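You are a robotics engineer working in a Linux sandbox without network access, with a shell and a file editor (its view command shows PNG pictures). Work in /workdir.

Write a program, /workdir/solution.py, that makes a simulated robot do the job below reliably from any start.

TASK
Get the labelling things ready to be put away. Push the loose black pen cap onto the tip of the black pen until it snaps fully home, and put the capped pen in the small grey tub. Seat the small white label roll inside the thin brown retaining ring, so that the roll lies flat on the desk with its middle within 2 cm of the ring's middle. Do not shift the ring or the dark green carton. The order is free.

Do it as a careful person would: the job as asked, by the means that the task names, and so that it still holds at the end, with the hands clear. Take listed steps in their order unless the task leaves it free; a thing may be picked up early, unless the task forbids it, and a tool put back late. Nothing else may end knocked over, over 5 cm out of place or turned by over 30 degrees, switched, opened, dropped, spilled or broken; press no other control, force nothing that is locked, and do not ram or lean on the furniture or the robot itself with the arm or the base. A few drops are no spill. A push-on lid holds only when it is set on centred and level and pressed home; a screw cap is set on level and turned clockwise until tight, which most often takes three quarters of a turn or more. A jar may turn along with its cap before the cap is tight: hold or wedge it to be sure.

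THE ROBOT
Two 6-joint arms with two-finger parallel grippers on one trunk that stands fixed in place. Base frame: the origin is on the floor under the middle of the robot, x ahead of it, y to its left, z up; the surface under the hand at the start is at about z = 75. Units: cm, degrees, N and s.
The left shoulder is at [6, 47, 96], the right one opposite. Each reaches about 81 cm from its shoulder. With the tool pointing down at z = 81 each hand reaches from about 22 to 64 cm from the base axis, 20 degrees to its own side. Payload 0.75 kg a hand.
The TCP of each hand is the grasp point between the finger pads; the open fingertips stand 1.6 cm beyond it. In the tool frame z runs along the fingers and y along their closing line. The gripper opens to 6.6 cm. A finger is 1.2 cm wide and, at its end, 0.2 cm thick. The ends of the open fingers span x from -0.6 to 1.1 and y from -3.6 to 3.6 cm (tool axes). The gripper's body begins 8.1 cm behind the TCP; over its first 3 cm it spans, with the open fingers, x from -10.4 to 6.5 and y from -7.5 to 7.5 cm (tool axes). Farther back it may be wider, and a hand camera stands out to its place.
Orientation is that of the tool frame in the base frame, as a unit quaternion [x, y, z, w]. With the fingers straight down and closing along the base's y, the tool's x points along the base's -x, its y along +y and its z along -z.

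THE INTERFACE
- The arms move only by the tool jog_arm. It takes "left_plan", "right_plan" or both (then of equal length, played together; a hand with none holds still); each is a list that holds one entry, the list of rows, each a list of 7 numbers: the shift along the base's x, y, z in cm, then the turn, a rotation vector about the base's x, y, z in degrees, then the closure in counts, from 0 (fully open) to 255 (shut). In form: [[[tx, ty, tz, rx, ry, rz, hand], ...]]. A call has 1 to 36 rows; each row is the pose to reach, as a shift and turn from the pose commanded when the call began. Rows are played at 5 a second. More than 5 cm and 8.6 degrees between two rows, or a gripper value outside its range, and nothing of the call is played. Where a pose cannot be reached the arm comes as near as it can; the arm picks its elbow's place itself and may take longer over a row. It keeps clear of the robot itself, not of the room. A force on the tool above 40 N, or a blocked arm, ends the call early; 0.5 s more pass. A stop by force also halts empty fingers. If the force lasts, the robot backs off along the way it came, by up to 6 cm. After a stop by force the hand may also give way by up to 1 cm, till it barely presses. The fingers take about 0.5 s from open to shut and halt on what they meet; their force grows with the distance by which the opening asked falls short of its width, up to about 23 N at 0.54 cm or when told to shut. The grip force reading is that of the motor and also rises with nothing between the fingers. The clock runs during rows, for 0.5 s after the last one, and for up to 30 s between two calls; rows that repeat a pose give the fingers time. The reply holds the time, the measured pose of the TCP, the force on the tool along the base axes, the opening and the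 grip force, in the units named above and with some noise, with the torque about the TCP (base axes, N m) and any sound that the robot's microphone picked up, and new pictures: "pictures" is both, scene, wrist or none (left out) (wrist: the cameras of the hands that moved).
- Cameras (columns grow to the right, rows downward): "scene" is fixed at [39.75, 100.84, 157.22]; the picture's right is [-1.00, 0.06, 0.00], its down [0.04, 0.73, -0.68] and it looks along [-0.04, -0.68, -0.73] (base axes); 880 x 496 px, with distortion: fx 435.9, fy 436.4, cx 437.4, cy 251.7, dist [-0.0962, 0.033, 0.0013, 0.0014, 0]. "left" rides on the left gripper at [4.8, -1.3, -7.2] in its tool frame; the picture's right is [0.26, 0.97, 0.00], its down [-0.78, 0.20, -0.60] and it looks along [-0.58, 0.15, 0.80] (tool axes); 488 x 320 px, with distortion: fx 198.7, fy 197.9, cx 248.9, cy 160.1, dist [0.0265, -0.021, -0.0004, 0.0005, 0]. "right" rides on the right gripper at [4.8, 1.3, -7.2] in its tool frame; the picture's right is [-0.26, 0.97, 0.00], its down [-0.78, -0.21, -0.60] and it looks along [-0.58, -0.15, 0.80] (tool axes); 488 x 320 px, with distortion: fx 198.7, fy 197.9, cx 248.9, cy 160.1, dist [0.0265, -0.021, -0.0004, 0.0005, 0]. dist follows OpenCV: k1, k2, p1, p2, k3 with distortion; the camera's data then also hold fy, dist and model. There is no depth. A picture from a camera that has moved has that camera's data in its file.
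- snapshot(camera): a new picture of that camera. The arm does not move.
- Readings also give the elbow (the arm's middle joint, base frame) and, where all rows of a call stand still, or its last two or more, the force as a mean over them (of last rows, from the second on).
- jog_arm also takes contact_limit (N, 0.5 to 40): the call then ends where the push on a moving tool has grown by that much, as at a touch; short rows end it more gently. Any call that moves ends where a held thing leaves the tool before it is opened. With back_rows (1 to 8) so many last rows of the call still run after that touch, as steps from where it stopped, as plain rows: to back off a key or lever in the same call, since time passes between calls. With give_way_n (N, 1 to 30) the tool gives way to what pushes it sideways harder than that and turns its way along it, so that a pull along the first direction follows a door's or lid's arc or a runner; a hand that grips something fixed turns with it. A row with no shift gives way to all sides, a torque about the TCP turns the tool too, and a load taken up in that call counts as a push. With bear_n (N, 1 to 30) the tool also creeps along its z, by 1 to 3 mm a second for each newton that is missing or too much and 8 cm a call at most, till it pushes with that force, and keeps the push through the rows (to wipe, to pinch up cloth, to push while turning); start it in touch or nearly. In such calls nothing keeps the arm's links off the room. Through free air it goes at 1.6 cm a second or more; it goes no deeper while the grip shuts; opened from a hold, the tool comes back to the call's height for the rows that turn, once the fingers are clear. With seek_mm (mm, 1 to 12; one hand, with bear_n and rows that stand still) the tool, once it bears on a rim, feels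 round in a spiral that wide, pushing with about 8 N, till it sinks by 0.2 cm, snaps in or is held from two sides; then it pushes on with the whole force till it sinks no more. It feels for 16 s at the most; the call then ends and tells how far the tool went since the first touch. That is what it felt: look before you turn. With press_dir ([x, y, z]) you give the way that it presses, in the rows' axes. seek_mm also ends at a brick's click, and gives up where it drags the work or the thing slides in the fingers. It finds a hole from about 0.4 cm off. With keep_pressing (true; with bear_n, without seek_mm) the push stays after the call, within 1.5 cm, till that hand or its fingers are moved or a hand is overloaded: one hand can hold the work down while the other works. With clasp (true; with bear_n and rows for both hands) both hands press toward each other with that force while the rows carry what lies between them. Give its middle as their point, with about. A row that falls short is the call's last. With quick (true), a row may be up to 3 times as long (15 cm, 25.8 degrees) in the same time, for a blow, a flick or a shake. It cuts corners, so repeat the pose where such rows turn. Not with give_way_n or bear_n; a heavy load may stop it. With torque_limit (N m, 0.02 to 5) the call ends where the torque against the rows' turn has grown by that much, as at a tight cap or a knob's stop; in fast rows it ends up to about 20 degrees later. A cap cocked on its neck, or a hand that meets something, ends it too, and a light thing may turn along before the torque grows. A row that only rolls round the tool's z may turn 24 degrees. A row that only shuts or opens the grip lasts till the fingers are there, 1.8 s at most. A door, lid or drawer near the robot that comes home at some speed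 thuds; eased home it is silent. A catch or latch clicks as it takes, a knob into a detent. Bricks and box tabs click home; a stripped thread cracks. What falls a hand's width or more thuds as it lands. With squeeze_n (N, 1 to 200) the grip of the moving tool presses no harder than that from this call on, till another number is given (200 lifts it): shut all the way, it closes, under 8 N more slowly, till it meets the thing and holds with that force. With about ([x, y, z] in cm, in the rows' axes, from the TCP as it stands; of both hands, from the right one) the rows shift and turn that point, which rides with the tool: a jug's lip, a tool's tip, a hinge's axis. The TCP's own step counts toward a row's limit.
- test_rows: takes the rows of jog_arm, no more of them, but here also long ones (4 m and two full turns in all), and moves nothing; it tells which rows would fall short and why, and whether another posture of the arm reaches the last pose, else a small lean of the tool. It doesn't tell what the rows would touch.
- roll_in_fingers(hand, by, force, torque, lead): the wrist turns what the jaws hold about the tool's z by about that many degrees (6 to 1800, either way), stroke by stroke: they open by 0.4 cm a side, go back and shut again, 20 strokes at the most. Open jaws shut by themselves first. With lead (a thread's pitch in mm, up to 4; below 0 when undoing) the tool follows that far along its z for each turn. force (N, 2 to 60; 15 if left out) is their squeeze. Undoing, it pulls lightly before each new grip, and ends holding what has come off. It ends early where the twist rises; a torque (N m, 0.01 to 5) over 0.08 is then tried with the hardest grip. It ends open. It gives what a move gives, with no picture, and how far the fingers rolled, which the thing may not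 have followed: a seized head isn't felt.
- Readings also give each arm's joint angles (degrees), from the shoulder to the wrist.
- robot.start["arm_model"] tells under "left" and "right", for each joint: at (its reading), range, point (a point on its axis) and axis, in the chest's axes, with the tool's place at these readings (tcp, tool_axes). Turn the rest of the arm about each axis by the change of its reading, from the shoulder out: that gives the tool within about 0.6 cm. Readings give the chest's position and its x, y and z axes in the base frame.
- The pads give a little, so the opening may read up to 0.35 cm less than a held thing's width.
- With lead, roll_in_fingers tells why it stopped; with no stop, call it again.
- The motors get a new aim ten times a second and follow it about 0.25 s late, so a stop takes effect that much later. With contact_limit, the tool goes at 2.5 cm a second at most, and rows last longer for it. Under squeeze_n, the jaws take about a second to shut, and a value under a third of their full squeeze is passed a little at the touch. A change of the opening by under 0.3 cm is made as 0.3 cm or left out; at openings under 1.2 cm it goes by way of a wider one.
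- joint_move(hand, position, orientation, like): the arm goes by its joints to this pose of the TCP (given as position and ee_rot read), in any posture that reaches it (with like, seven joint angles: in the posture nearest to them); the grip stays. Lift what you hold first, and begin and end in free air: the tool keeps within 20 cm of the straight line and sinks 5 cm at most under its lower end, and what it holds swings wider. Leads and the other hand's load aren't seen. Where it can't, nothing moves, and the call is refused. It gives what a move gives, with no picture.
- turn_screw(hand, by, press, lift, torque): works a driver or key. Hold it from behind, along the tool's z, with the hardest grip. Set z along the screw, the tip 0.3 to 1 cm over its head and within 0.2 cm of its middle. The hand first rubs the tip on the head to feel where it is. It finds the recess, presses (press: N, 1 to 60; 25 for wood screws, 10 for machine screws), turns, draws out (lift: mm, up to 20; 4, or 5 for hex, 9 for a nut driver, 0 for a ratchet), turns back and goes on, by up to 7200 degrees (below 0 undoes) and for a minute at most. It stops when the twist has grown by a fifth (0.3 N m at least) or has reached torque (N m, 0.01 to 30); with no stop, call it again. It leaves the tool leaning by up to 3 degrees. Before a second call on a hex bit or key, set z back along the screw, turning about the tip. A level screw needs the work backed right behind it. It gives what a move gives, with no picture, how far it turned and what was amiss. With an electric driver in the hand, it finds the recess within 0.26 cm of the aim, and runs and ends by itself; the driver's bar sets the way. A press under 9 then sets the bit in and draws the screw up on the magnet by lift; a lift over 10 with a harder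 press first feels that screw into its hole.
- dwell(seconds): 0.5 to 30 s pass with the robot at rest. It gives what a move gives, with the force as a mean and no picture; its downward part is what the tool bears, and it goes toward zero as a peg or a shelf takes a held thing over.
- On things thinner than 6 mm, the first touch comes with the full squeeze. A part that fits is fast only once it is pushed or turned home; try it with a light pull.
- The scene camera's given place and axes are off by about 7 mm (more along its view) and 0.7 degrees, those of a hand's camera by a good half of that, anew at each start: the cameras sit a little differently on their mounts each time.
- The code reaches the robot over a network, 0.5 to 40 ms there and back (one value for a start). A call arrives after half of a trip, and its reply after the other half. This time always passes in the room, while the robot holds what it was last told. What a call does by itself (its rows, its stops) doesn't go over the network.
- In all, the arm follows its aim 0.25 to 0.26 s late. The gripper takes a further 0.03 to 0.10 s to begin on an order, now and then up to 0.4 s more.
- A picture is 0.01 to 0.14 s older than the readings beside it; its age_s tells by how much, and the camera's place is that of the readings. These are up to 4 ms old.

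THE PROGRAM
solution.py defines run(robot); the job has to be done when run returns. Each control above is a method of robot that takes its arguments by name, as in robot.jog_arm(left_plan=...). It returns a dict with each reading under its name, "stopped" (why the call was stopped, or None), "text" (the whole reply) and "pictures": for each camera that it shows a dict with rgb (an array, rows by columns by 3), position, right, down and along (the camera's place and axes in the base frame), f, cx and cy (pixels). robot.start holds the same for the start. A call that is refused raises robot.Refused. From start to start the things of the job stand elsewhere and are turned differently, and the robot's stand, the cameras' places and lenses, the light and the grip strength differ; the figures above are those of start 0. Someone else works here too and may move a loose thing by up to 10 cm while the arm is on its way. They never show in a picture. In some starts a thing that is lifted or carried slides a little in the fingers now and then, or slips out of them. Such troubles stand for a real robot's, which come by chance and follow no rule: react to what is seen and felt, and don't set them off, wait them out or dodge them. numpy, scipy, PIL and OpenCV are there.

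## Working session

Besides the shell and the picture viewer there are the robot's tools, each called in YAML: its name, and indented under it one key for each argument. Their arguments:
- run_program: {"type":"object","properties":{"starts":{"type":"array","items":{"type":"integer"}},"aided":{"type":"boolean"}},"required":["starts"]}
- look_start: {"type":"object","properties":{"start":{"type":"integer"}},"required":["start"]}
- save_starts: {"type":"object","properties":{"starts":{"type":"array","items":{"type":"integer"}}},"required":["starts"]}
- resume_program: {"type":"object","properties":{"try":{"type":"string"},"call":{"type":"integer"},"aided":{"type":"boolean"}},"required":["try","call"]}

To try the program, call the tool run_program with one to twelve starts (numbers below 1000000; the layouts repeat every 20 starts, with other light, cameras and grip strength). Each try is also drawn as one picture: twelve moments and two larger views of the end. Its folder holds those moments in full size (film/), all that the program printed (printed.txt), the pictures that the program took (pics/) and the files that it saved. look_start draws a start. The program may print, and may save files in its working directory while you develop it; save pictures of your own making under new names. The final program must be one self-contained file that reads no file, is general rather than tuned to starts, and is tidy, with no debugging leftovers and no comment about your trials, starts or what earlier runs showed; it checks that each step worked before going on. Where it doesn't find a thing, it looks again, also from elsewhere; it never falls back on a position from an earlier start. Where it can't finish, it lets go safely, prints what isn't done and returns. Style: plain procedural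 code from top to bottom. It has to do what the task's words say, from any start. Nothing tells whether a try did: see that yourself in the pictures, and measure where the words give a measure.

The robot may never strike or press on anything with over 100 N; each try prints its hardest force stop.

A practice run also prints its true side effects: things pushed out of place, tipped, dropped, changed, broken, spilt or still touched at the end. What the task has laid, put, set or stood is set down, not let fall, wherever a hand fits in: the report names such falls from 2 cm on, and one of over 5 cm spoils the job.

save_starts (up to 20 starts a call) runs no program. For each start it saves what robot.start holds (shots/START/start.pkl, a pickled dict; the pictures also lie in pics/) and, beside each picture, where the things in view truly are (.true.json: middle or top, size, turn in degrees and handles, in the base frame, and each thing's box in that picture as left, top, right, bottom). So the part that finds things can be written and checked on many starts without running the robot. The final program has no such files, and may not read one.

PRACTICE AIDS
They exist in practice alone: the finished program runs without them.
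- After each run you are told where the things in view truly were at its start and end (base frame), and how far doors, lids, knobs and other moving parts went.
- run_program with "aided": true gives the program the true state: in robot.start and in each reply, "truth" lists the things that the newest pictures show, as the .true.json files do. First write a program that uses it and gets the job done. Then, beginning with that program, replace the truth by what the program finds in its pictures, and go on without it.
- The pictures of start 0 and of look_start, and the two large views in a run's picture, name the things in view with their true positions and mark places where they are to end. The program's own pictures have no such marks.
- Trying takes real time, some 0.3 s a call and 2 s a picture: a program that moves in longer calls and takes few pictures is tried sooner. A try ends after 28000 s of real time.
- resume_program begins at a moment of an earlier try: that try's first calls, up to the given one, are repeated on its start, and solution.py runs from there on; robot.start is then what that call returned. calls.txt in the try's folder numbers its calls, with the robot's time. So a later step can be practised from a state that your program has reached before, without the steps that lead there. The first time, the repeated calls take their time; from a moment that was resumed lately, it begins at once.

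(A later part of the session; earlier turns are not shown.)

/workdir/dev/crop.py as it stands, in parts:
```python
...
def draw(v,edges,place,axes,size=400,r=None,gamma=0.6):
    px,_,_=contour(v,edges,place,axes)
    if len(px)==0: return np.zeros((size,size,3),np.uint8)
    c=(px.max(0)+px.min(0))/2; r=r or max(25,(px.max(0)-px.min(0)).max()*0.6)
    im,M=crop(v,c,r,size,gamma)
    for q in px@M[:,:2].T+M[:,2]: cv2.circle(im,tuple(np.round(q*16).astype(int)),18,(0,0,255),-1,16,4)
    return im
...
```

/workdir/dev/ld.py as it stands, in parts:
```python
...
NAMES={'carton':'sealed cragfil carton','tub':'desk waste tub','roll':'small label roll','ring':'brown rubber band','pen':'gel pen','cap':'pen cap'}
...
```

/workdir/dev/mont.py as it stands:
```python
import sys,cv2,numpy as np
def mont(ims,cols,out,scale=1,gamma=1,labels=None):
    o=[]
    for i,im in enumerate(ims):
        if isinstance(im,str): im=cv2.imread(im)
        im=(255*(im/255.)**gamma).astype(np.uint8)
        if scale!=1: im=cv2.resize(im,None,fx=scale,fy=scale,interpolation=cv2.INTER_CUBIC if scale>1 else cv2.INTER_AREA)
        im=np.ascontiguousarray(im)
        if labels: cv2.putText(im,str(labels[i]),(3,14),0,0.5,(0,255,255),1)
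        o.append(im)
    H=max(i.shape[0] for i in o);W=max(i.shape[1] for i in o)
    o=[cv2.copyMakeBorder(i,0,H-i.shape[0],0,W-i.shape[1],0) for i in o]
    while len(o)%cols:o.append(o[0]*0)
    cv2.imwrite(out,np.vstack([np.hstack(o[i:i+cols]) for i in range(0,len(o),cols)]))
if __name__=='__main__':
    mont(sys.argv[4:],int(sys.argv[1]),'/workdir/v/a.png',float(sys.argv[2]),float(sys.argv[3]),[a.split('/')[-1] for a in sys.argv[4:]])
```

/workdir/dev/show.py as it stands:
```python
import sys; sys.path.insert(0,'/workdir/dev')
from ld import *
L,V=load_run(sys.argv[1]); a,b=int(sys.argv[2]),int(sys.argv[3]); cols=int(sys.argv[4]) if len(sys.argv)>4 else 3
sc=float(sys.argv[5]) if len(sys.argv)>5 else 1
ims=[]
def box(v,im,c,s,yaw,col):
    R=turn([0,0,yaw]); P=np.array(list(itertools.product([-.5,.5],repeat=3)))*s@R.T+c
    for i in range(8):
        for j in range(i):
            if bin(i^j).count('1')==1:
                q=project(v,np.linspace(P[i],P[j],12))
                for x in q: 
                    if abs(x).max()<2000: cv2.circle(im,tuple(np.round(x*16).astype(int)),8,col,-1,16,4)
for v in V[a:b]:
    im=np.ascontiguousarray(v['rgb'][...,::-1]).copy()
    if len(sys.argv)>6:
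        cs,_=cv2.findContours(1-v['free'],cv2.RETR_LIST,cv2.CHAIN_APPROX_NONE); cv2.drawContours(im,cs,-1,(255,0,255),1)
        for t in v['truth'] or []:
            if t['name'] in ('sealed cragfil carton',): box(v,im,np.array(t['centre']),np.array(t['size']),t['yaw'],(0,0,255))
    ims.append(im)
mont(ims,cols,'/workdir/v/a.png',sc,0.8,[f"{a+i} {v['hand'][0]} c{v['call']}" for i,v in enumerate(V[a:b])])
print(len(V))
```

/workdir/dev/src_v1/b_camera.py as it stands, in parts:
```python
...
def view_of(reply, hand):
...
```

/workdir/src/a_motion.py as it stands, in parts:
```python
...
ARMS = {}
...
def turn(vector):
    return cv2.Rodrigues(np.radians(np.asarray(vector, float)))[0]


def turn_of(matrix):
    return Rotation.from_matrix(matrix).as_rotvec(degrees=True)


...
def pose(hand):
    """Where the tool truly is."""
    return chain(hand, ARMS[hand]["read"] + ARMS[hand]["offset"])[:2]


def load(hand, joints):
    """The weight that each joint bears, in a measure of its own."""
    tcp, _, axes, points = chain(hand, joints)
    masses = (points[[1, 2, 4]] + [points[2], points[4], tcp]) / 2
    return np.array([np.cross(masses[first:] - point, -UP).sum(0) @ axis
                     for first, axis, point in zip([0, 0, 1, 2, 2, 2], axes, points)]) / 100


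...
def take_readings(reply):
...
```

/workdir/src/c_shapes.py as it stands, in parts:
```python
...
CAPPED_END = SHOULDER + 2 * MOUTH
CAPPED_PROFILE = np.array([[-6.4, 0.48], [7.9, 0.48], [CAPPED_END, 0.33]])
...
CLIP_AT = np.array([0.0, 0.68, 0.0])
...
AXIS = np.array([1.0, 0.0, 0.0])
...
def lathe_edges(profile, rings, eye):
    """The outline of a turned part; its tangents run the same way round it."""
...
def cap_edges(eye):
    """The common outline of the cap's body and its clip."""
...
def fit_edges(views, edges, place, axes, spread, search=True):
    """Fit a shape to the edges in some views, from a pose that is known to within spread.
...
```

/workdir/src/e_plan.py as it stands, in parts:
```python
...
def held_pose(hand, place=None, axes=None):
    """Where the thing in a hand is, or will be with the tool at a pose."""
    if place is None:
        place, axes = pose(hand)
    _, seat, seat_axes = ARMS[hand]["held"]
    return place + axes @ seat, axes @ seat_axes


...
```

View /workdir/v/a.png

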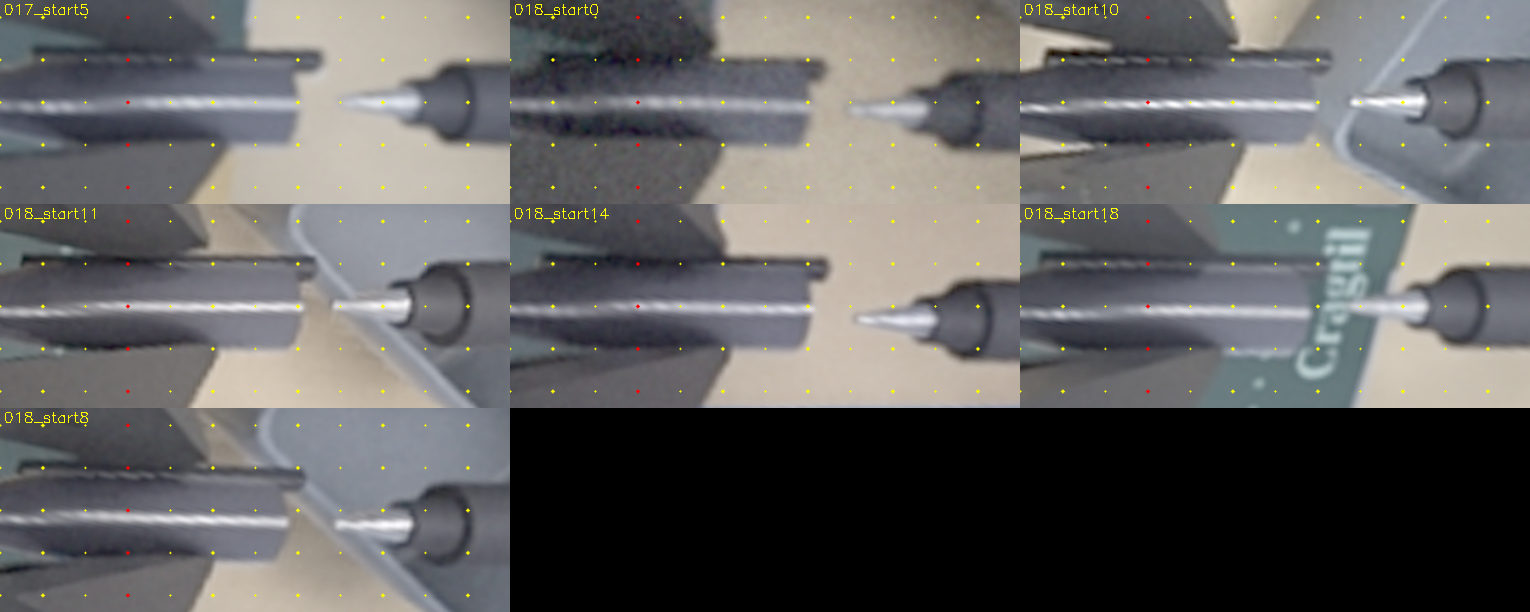

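```bash
cd /workdir/dev && cat > an27.py <<'EOF'
from crop import *
import ld
ims=[];names=[]
ld.CLIP_AT[1]=float(sys.argv[1])
def held_cap_edges(eye): return cap_edges(eye)
for run in sys.argv[2:]:
    L=pickle.load(open(run+'/log.pkl','rb'))
    idx=[i for i,l in enumerate(L) if l[0]=='snapshot' and l[1]['camera']=='right' and 'gauge_rods' in l[3]['stack']]
    if len(idx)<3: continue
    h0=L[idx[0]][3]['state'][0]['right']['held']
    for i in idx[1:3]:
        ARMS.update(L[i][3]['state'][0]); ARMS['right']['held']=h0
        v=view_of(L[i][2],'right'); p,a=held_pose('right')
        fits=[fit_edges([v],held_cap_edges,p,a@turn(AXIS*r),[0.25,0.12,0.02,8,0.1,1.5]) for r in (-22,-158)]
        f=max(fits,key=lambda f:f[2]); old=fit_edges([v],shell_edges,p,a,[0.2,0.08,0.02,0,0.1,1.5])
        m=lambda f:(f[0]+1.8*f[1][:,0]-p-1.8*a[:,0])@a
        print(run[8:],i,[round(f[2],2) for f in fits],f[3],m(f),turn_of(a.T@f[1]),'old',round(old[2],2),m(old),turn_of(a.T@old[1]))
    ims.append(draw(v,held_cap_edges,f[0],f[1],380,32,0.5)); names.append(run[8:])
mont(ims,4,'/workdir/v/a.png',1,1,names)
EOF
python3 an27.py 0.68 ../runs/017_start5 ../runs/018_start*; grep -o '"name": "pen cap"[^}]*}' ../shots/0/pics/*scene*.true.json | head -1;  grep -o '"name": "gel pen"[^}]*}' ../shots/0/pics/*scene*.true.json | head -1
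```

```text
017_start5 74 [np.float64(0.62), np.float64(0.42)] 30 [-0.15 -0.17  0.06] [-26.14   0.09   0.48] old 0.54 [-0.11 -0.13 -0.  ] [-0.   0.  -0.6]
017_start5 77 [np.float64(0.66), np.float64(0.43)] 30 [-0.14 -0.17  0.06] [-26.02   0.09   0.46] old 0.56 [-0.11 -0.14 -0.  ] [-0.    0.   -0.68]
018_start0 71 [np.float64(0.73), np.float64(0.48)] 27 [-0.11 -0.05  0.01] [-29.45   0.04   0.18] old 0.64 [-0.1  -0.01 -0.  ] [ 0.   -0.    0.64]
018_start0 75 [np.float64(0.72), np.float64(0.47)] 26 [-0.13 -0.04  0.01] [-28.97   0.06   0.3 ] old 0.64 [-0.12 -0.01  0.  ] [ 0.   -0.    0.68]
018_start10 70 [np.float64(0.65), np.float64(0.6)] 32 [ 0.03 -0.01  0.01] [-20.5   -0.08  -0.42] old 0.62 [0.04 0.02 0.  ] [ 0.   -0.   -0.01]
018_start10 73 [np.float64(0.67), np.float64(0.61)] 32 [ 0.02 -0.01  0.01] [-20.79  -0.11  -0.54] old 0.63 [0.03 0.02 0.  ] [ 0.   -0.   -0.08]
018_start11 70 [np.float64(0.67), np.float64(0.55)] 29 [-0.07 -0.05  0.02] [-26.14  -0.15  -0.8 ] old 0.66 [-0.06 -0.02  0.  ] [ 0.   -0.   -0.37]
018_start11 74 [np.float64(0.67), np.float64(0.55)] 29 [-0.06 -0.04  0.02] [-26.07  -0.13  -0.67] old 0.68 [-0.05 -0.01  0.  ] [ 0.   -0.   -0.28]
018_start14 69 [np.float64(0.7), np.float64(0.53)] 32 [-0.03 -0.12  0.05] [-26.37  -0.1   -0.52] old 0.57 [ 0.   -0.09  0.  ] [-0.   -0.   -0.26]
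018_start14 73 [np.float64(0.71), np.float64(0.53)] 32 [-0.03 -0.12  0.05] [-26.72  -0.11  -0.57] old 0.6 [-0.   -0.09  0.  ] [-0.   -0.   -0.29]
018_start18 72 [np.float64(0.68), np.float64(0.66)] 34 [-0.03 -0.03  0.02] [-19.58  -0.05  -0.24] old 0.74 [-0.03  0.02  0.01] [ 0.   -0.    0.52]
018_start18 75 [np.float64(0.75), np.float64(0.69)] 34 [-0.04 -0.08  0.04] [-27.51  -0.25  -1.31] old 0.73 [-0.03  0.03  0.01] [ 0.   -0.    0.55]
018_start8 75 [np.float64(0.6), np.float64(0.59)] 31 [-0.1  -0.02  0.01] [-23.19  -0.02  -0.08] old 0.64 [-0.09 -0.01  0.  ] [ 0.   -0.    0.18]
018_start8 81 [np.float64(0.62), np.float64(0.58)] 31 [-0.1  -0.04  0.02] [-23.07  -0.03  -0.13] old 0.64 [-0.09 -0.02  0.  ] [ 0.   -0.    0.17]
"name": "pen cap", "centre": [47.7, -3.5, 85.7], "size": [1.0, 1.3, 4.2], "yaw": 0.0, "tilt": 90, "foot_top_z": [85.0, 86.5], "box": [385, 153, 390, 163]}
"name": "gel pen", "centre": [52.0, 4.2, 85.8], "size": [1.0, 1.0, 12.8], "yaw": -90.0, "tilt": 90, "foot_top_z": [85.1, 86.5], "box": [348, 173, 395, 178]}
```

View /workdir/v/a.png

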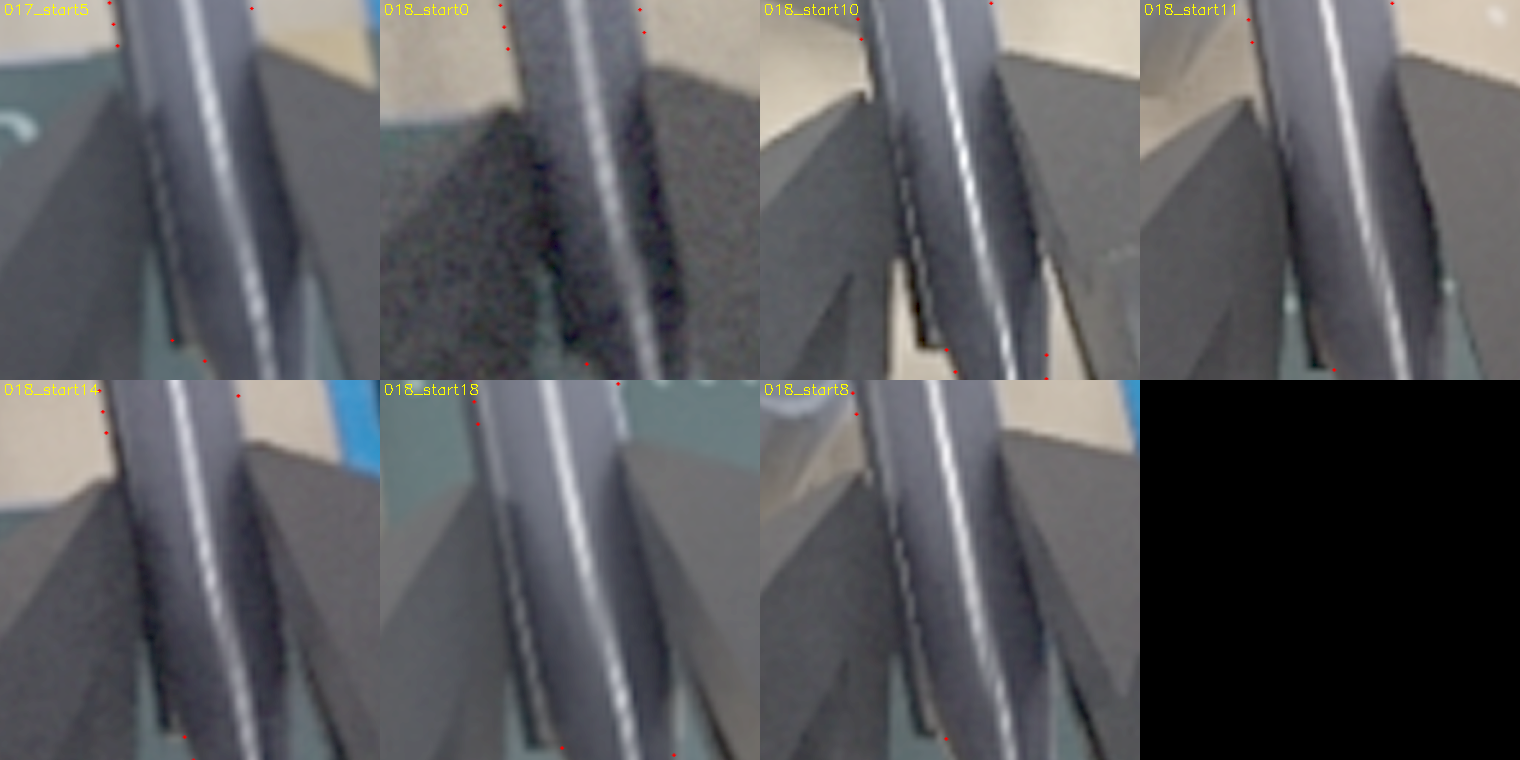

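```bash
cd /workdir/dev && grep -h gauge ../runs/018_start8/notes.txt | cut -c1-120; sed -i 's/for r in (-22,-158)/for r in (-38,-142)/; s/f\[1\],380,32,0.5/f[1],380,52,0.5/' an27.py; python3 an27.py 0.68 ../runs/017_start5 ../runs/018_start* | sed 's/np.float64//g'
```

```text
68 gauge pen 0.46 51 0.65 44 moved [0.3, -0.01, -0.0] [-0.92, -1.01]
75 gauge pen 0.61 51 0.65 72 moved [-0.13, -0.02, -0.1] [0.35, -0.1]
75 gauge cap 0.64 31 0.92 24 moved [-0.36, -0.07, 0.5] [0.18, 0.0]
81 gauge pen 0.53 51 0.69 63 moved [0.02, -0.0, -0.01] [0.09, 0.47]
81 gauge cap 0.36 33 0.77 24 moved [0.21, 0.07, -0.04] [1.3, 0.0]
114 gauge pen 0.64 51 0.7 81 moved [-0.01, -0.01, -0.03] [-0.28, 0.25]
114 gauge cap 0.44 33 0.96 24 moved [0.07, -0.02, 0.03] [0.74, 0.0]
117 gauge pen 0.67 51 0.69 64 moved [0.03, 0.01, 0.05] [-0.0, -0.14]
117 gauge cap 0.44 33 0.92 24 moved [0.08, 0.01, -0.11] [0.33, 0.0]
145 gauge pen 0.58 51 0.7 86 moved [-0.03, -0.0, -0.03] [0.07, -0.12]
145 gauge cap 0.46 33 0.77 24 moved [-0.1, -0.02, -0.03] [0.88, 0.0]
149 gauge pen 0.56 51 0.61 66 moved [0.05, 0.01, 0.06] [-0.18, -0.0]
149 gauge cap 0.41 32 0.92 24 moved [-0.02, -0.0, 0.0] [0.42, 0.0]
187 gauge pen 0.57 51 0.65 46 moved [-0.06, 0.01, 0.04] [0.28, -0.23]
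192 gauge pen 0.58 51 0.64 62 moved [-0.02, -0.01, -0.05] [0.11, 0.38]
192 gauge cap 0.26 30 0.18 24 moved [0.31, -0.04, -0.11] [0.16, 0.0]
199 gauge pen 0.53 51 0.62 70 moved [0.06, -0.0, -0.03] [-0.19, 0.08]
199 gauge cap 0.31 29 0.84 24 moved [0.3, -0.1, -0.13] [0.7, -0.0]
219 gauge pen 0.63 51 0.67 65 moved [-0.03, -0.0, 0.0] [-0.01, -0.06]
219 gauge cap 0.28 29 0.92 24 moved [-0.03, -0.05, -0.04] [-0.09, 0.0]
222 gauge pen 0.65 51 0.57 64 moved [0.0, 0.0, 0.01] [0.13, -0.19]
222 gauge cap 0.24 30 0.18 24 moved [-0.03, -0.03, 0.14] [0.38, 0.0]
296 gauge pen 0.46 51 0.67 46 moved [0.29, -0.0, 0.03] [-1.28, -0.25]
300 gauge pen 0.59 51 0.66 72 moved [-0.11, -0.01, -0.05] [-0.16, -0.08]
300 gauge cap 0.67 33 0.9 24 moved [-0.2, -0.05, 0.53] [-0.4, 0.0]
309 gauge pen 0.65 51 0.68 66 moved [-0.05, -0.01, -0.03] [0.13, 0.22]
309 gauge cap 0.4 33 0.92 24 moved [0.18, 0.02, -0.01] [0.13, -0.0]
017_start5 74 [(0.58), (0.54)] 33 [-0.14 -0.11  0.07] [-35.74   0.05   0.16] old 0.54 [-0.11 -0.13 -0.  ] [-0.   0.  -0.6]
017_start5 77 [(0.54), (0.52)] 33 [-0.13 -0.11  0.08] [-35.48   0.05   0.15] old 0.56 [-0.11 -0.14 -0.  ] [-0.    0.   -0.68]
018_start0 71 [(0.7), (0.64)] 29 [-0.11 -0.02  0.01] [-34.64   0.21   0.61] old 0.64 [-0.1  -0.01 -0.  ] [ 0.   -0.    0.64]
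018_start0 75 [(0.7), (0.6)] 29 [-0.13 -0.01  0.01] [-34.28   0.24   0.71] old 0.64 [-0.12 -0.01  0.  ] [ 0.   -0.    0.68]
018_start10 70 [(0.67), (0.59)] 34 [ 0.01 -0.01  0.01] [-39.37  -0.22  -0.63] old 0.62 [0.04 0.02 0.  ] [ 0.   -0.   -0.01]
018_start10 73 [(0.7), (0.63)] 34 [ 0.01 -0.01  0.02] [-39.6   -0.19  -0.54] old 0.63 [0.03 0.02 0.  ] [ 0.   -0.   -0.08]
018_start11 70 [(0.67), (0.64)] 29 [-0.07 -0.03  0.03] [-30.57  -0.15  -0.44] old 0.66 [-0.06 -0.02  0.  ] [ 0.   -0.   -0.37]
018_start11 74 [(0.68), (0.59)] 29 [-0.06 -0.02  0.02] [-30.36  -0.11  -0.32] old 0.68 [-0.05 -0.01  0.  ] [ 0.   -0.   -0.28]
018_start14 69 [(0.7), (0.64)] 31 [-0.04 -0.1   0.08] [-32.13  -0.03  -0.09] old 0.57 [ 0.   -0.09  0.  ] [-0.   -0.   -0.26]
018_start14 73 [(0.71), (0.67)] 31 [-0.04 -0.1   0.08] [-32.44  -0.04  -0.12] old 0.6 [-0.   -0.09  0.  ] [-0.   -0.   -0.29]
018_start18 72 [(0.67), (0.71)] 35 [-0.03  0.03  0.03] [-139.13   -1.15   -0.39] old 0.74 [-0.03  0.02  0.01] [ 0.   -0.    0.52]
018_start18 75 [(0.72), (0.72)] 35 [-0.03  0.05  0.04] [-139.03   -1.13   -0.39] old 0.73 [-0.03  0.03  0.01] [ 0.   -0.    0.55]
018_start8 75 [(0.59), (0.55)] 31 [-0.09  0.    0.  ] [-29.78   0.13   0.39] old 0.64 [-0.09 -0.01  0.  ] [ 0.   -0.    0.18]
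018_start8 81 [(0.59), (0.52)] 31 [-0.1  -0.01  0.01] [-29.86   0.12   0.36] old 0.64 [-0.09 -0.02  0.  ] [ 0.   -0.    0.17]
```

View /workdir/v/a.png

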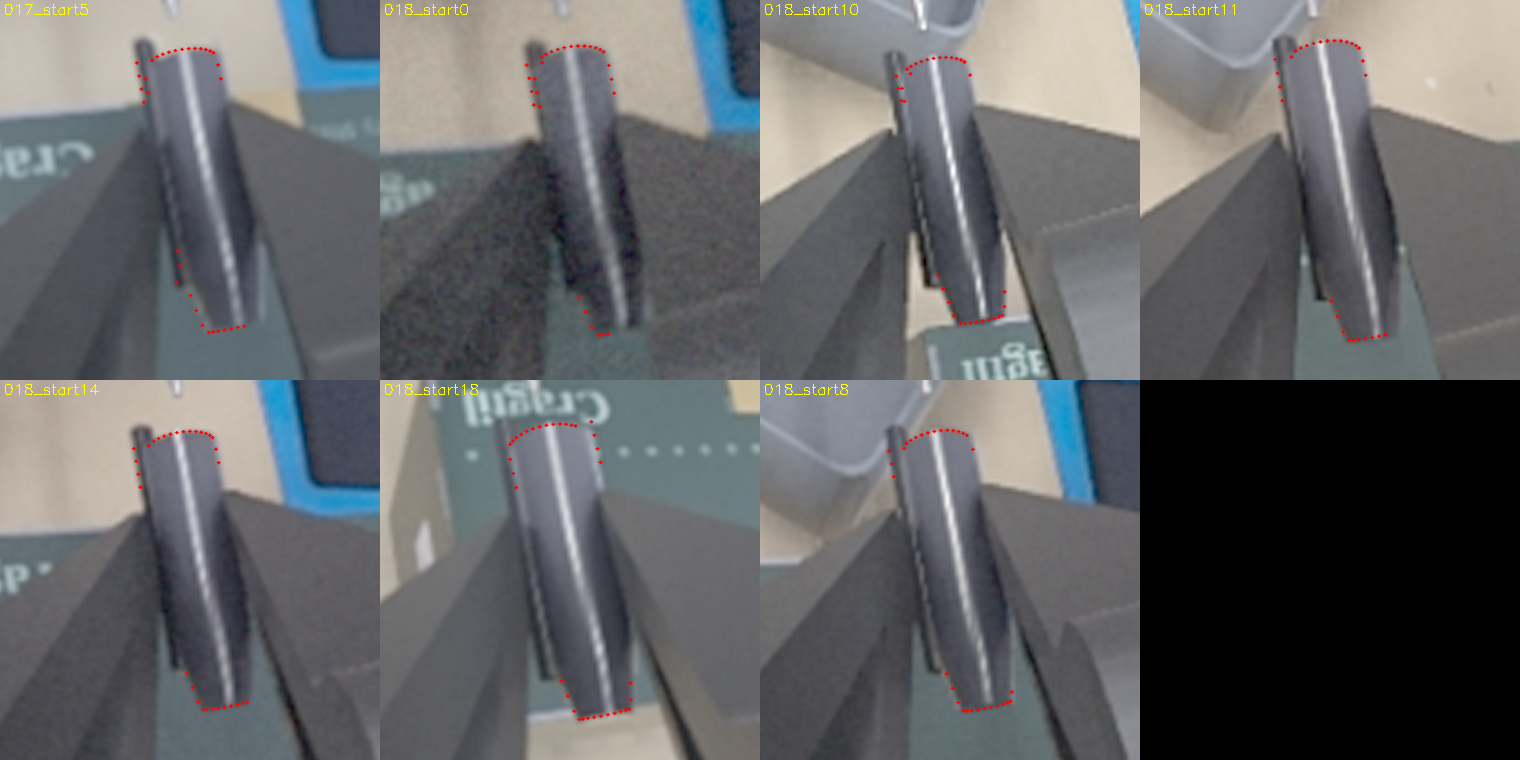

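```bash
cd /workdir/dev && cat > an28.py <<'EOF'
from ld import *
run=sys.argv[1]; name=NAMES[sys.argv[2]]
L=pickle.load(open(run+'/log.pkl','rb')); last=None
for i,l in enumerate(L):
    for x in l[2].get('truth') or []:
        if x['name']==name:
            k=(x['centre'],x.get('yaw'),x.get('tilt'))
            if k!=last: print(i,l[3]['stack'][-3:],k); last=k
EOF
python3 an28.py ../runs/018_start10 carton; python3 an28.py ../runs/018_start10 pen | head -5;  python3 an28.py ../runs/018_start10 cap | head -4; python3 - <<'EOF'
from ld import *
L=pickle.load(open('../runs/018_start10/log.pkl','rb'))
for i in range(34,60):
    o=L[i][2]
    if 'left_position' in o:
        h='left' if i<45 else 'right'
        ARMS.update(L[i][3]['state'][0]); take_readings(o)
        print(i,L[i][3]['stack'][-4:],pose(h)[0],o[h+'_wrist_force'],o[h+'_finger_gap'])
EOF
python3 show.py ../runs/018_start10 16 24 4 0.8
```

```text
0 [] ([53.0, -5.0, 80.1], -90.0, 0)
42 ['take', 'set_gap', 'play'] ([53.1, -5.3, 80.1], -91.0, 0)
0 [] ([57.0, -0.8, 85.8], -90.0, 90)
42 ['take', 'set_gap', 'play'] ([57.1, -0.9, 85.8], -89.0, 90)
43 ['glide', 'follow', 'play'] ([56.6, -0.5, 90.9], -89.0, 90)
44 ['swing', 'follow', 'play'] ([48.3, 25.8, 94.1], 122.0, 126)
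45 ['swing', 'follow', 'play'] ([41.2, 29.6, 99.1], 179.0, 89)
0 [] ([52.7, -8.5, 85.7], 0.0, 90)
42 ['take', 'set_gap', 'play'] ([52.7, -8.8, 85.7], -2.0, 90)
59 ['take', 'set_gap', 'play'] ([52.7, -8.7, 85.7], -1.0, 90)
60 ['glide', 'follow', 'play'] ([52.6, -8.8, 90.5], -1.0, 90)
35 ['travel', 'swing', 'follow', 'play'] [57.65 -0.35 88.95] [-12.2, 15.5, 2.0] 6.59
36 ['fetch', 'take', 'set_gap', 'play'] [57.63 -0.39 88.93] [-11.3, 13.5, 1.8] 2.18
37 ['lower', 'glide', 'follow', 'play'] [57.65 -0.43 87.66] [1.5, -2.2, 5.4] 2.18
38 ['settle', 'glide', 'follow', 'play'] [57.67 -0.32 86.76] [-5.0, 3.4, 5.0] 2.18
39 ['lower', 'settle', 'nudge', 'play'] [57.79 -0.42 87.  ] [2.2, -1.7, -7.6] 2.18
40 ['lower', 'glide', 'follow', 'play'] [57.77 -0.41 86.6 ] [-3.2, 4.0, 3.7] 2.18
42 ['fetch', 'take', 'set_gap', 'play'] [57.8  -0.33 86.54] [-8.6, 11.7, 3.9] 0.83
43 ['rise', 'glide', 'follow', 'play'] [57.38 -0.   91.64] [10.6, -12.4, -5.4] 0.83
44 ['travel', 'swing', 'follow', 'play'] [48.38 26.06 94.78] [16.7, -6.0, -2.1] 0.83
45 ['travel', 'swing', 'follow', 'play'] [ 41.93 -30.11 100.38] [4.9, 0.4, -2.5] 6.59
46 ['fetch', 'take', 'set_gap', 'play'] [ 41.93 -30.11 100.39] [3.6, 0.1, -1.5] 6.59
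47 ['travel', 'swing', 'follow', 'play'] [ 50.59 -10.52  93.97] [-15.1, -8.5, 0.8] 6.59
49 ['travel', 'swing', 'follow', 'play'] [ 56.52 -10.31  93.94] [-22.8, -9.4, -1.8] 6.59
51 ['travel', 'swing', 'follow', 'play'] [53.64 -9.33 89.25] [21.9, 10.0, -3.9] 6.59
53 ['travel', 'swing', 'follow', 'play'] [53.72 -9.37 88.92] [20.8, 10.6, -3.8] 6.59
54 ['fetch', 'take', 'set_gap', 'play'] [53.7  -9.36 88.95] [18.2, 8.9, -4.4] 2.18
55 ['lower', 'glide', 'follow', 'play'] [53.68 -9.38 87.85] [1.9, 0.1, 6.3] 2.18
56 ['settle', 'glide', 'follow', 'play'] [53.7  -9.4  86.87] [3.8, 1.2, 4.7] 2.18
57 ['lower', 'glide', 'follow', 'play'] [53.69 -9.38 86.46] [-11.1, -5.6, 3.8] 2.18
59 ['fetch', 'take', 'set_gap', 'play'] [53.69 -9.32 86.48] [-12.9, -7.2, 4.3] 1.12
40
```

View /workdir/v/a.png

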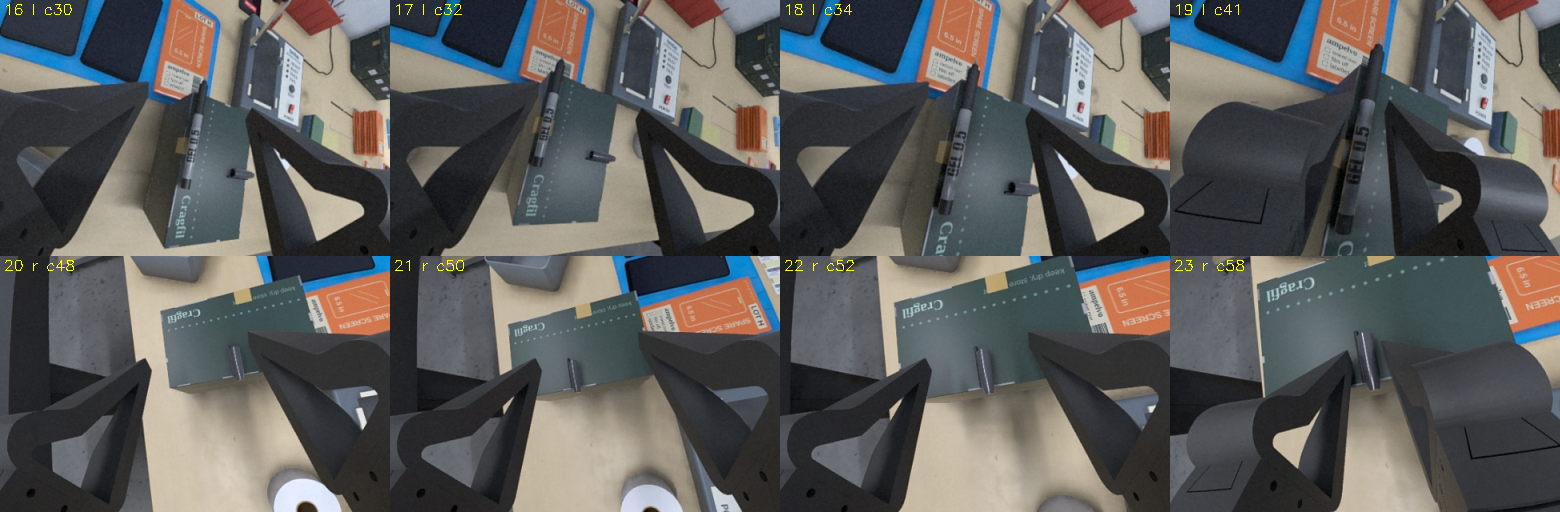

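```bash
cd /workdir/dev && cat > an29.py <<'EOF'
from crop import *
import ld
ims=[];names=[]
CAPPED_RINGS=[(-6.4,0.48,-1),(-5.4,0.48,0),(CAPPED_END,0.33,1)]
def cedges(eye): return lathe_edges(CAPPED_PROFILE,CAPPED_RINGS,eye)
def tip_edges(eye):
    p,t=cedges(eye); k=p[:,0]>6; return p[k],t[k]
for run in sys.argv[1:]:
    L=pickle.load(open(run+'/log.pkl','rb'))
    idx=[i for i,l in enumerate(L) if l[0]=='snapshot' and l[1]['camera']=='left' and l[3]['state'][0]['left']['held'] and ('stow_pen' in l[3]['stack'] or 'gauge_rods' in l[3]['stack'])]
    idx=idx[:1]+[i for i in idx if 'stow_pen' in L[i][3]['stack']][:3]
    for i in idx:
        ARMS.update(L[i][3]['state'][0]); v=view_of(L[i][2],'left'); p,a=held_pose('left')
        f=fit_edges([v],cedges,p,a,[0.4,0.05,0.2,0,3,1]); g=fit_edges([v],tip_edges,*f[:2],[0.1,0.05,0.02,0,0.1,0.5],False)
        e=lambda f:(f[0]+CAPPED_END*f[1][:,0]-p-CAPPED_END*a[:,0])@a
        print(run[8:],i,round(f[2],2),f[3],(f[0]-p)@a,turn_of(a.T@f[1])[1:],e(f),'tip',round(g[2],2),g[3])
    ims.append(draw(v,cedges,f[0],f[1],380,160,0.5)); names.append(run[8:])
mont(ims,4,'/workdir/v/a.png',1,1,names)
EOF
python3 an29.py ../runs/017_start5 ../runs/018_start* | sed 's/np.float64//g'
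```

```text
017_start5 68 0.51 104 [-0.08  0.01 -0.22] [2.74 0.03] [-0.09  0.01 -0.64] tip 0.45 35
017_start5 107 0.8 89 [-0.48  0.02  0.22] [-1.49  1.26] [-0.49  0.21  0.45] tip 0.77 35
017_start5 109 0.84 90 [-0.46  0.02  0.2 ] [-1.14  1.29] [-0.46  0.22  0.38] tip 0.79 35
017_start5 111 0.76 87 [-0.5   0.02  0.2 ] [-1.62  1.45] [-0.5   0.24  0.45] tip 0.63 35
018_start0 66 0.59 127 [ 0.22 -0.05  0.31] [-1.02  0.33] [ 0.22 -0.    0.46] tip 0.42 19
018_start0 102 0.66 129 [ 0.06 -0.01 -0.01] [-0.68  1.04] [0.06 0.14 0.1 ] tip 0.82 23
018_start0 104 0.8 128 [ 0.35 -0.04 -0.11] [-0.8   1.27] [0.35 0.15 0.01] tip 0.86 21
018_start0 106 0.66 125 [ 0.42 -0.01  0.02] [-1.8   1.56] [0.41 0.23 0.3 ] tip 0.46 17
018_start10 64 0.69 133 [ 0.12 -0.03  0.28] [0.11 0.58] [0.12 0.06 0.26] tip 0.45 31
018_start10 101 0.76 138 [ 0.14 -0.06  0.04] [-0.16  1.02] [0.14 0.1  0.06] tip 0.88 35
018_start10 103 0.79 135 [ 0.15 -0.03 -0.01] [-0.24  0.79] [0.15 0.09 0.03] tip 0.87 35
018_start10 105 0.74 129 [ 0.14 -0.01 -0.01] [-0.38  0.88] [0.14 0.12 0.05] tip 0.79 35
018_start11 64 0.65 116 [-0.05  0.04  0.29] [-2.    0.53] [-0.05  0.13  0.59] tip 0.13 17
018_start11 111 0.78 113 [ 0.29 -0.02 -0.08] [-3.74  0.38] [0.27 0.04 0.49] tip 0.82 15
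018_start11 114 0.83 114 [ 0.29 -0.01 -0.15] [-3.46  0.24] [0.28 0.03 0.38] tip 0.8 17
018_start11 116 0.77 114 [ 0.25 -0.03 -0.14] [-5.15  0.64] [0.21 0.07 0.64] tip 0.71 15
018_start14 64 0.61 132 [ 0.13 -0.02  0.12] [ 1.08 -0.14] [ 0.13 -0.04 -0.04] tip 0.39 26
018_start14 103 0.71 125 [0.29 0.03 0.27] [-1.64  0.61] [0.28 0.12 0.52] tip 0.59 23
018_start14 105 0.71 127 [0.3  0.02 0.23] [-0.82  0.44] [0.3  0.08 0.36] tip 0.53 23
018_start14 107 0.65 123 [0.22 0.02 0.21] [-3.63  0.8 ] [0.21 0.14 0.76] tip 0.4 21
018_start18 66 0.57 118 [ 0.03 -0.07  0.08] [ 1.43 -0.04] [ 0.03 -0.07 -0.14] tip 0.42 35
018_start18 102 0.75 103 [-0.28  0.01  0.2 ] [-1.93  0.8 ] [-0.29  0.13  0.49] tip 0.45 21
018_start18 104 0.75 107 [-0.28 -0.03  0.14] [-1.06  0.67] [-0.29  0.08  0.3 ] tip 0.48 23
018_start18 106 0.71 104 [-0.3   0.01  0.17] [-1.6   0.68] [-0.3   0.11  0.41] tip 0.52 23
018_start8 67 0.56 77 [ 0.33  0.08 -0.26] [0.92 0.37] [ 0.33  0.14 -0.4 ] tip 0.4 35
018_start8 337 0.78 73 [-0.42  0.03  0.22] [-1.61  1.13] [-0.43  0.2   0.47] tip 0.88 35
018_start8 339 0.86 74 [-0.45 -0.    0.32] [-1.24  1.14] [-0.46  0.17  0.51] tip 0.88 35
018_start8 341 0.75 72 [-0.61  0.01  0.29] [-2.17  1.25] [-0.62  0.2   0.62] tip 0.66 35
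```

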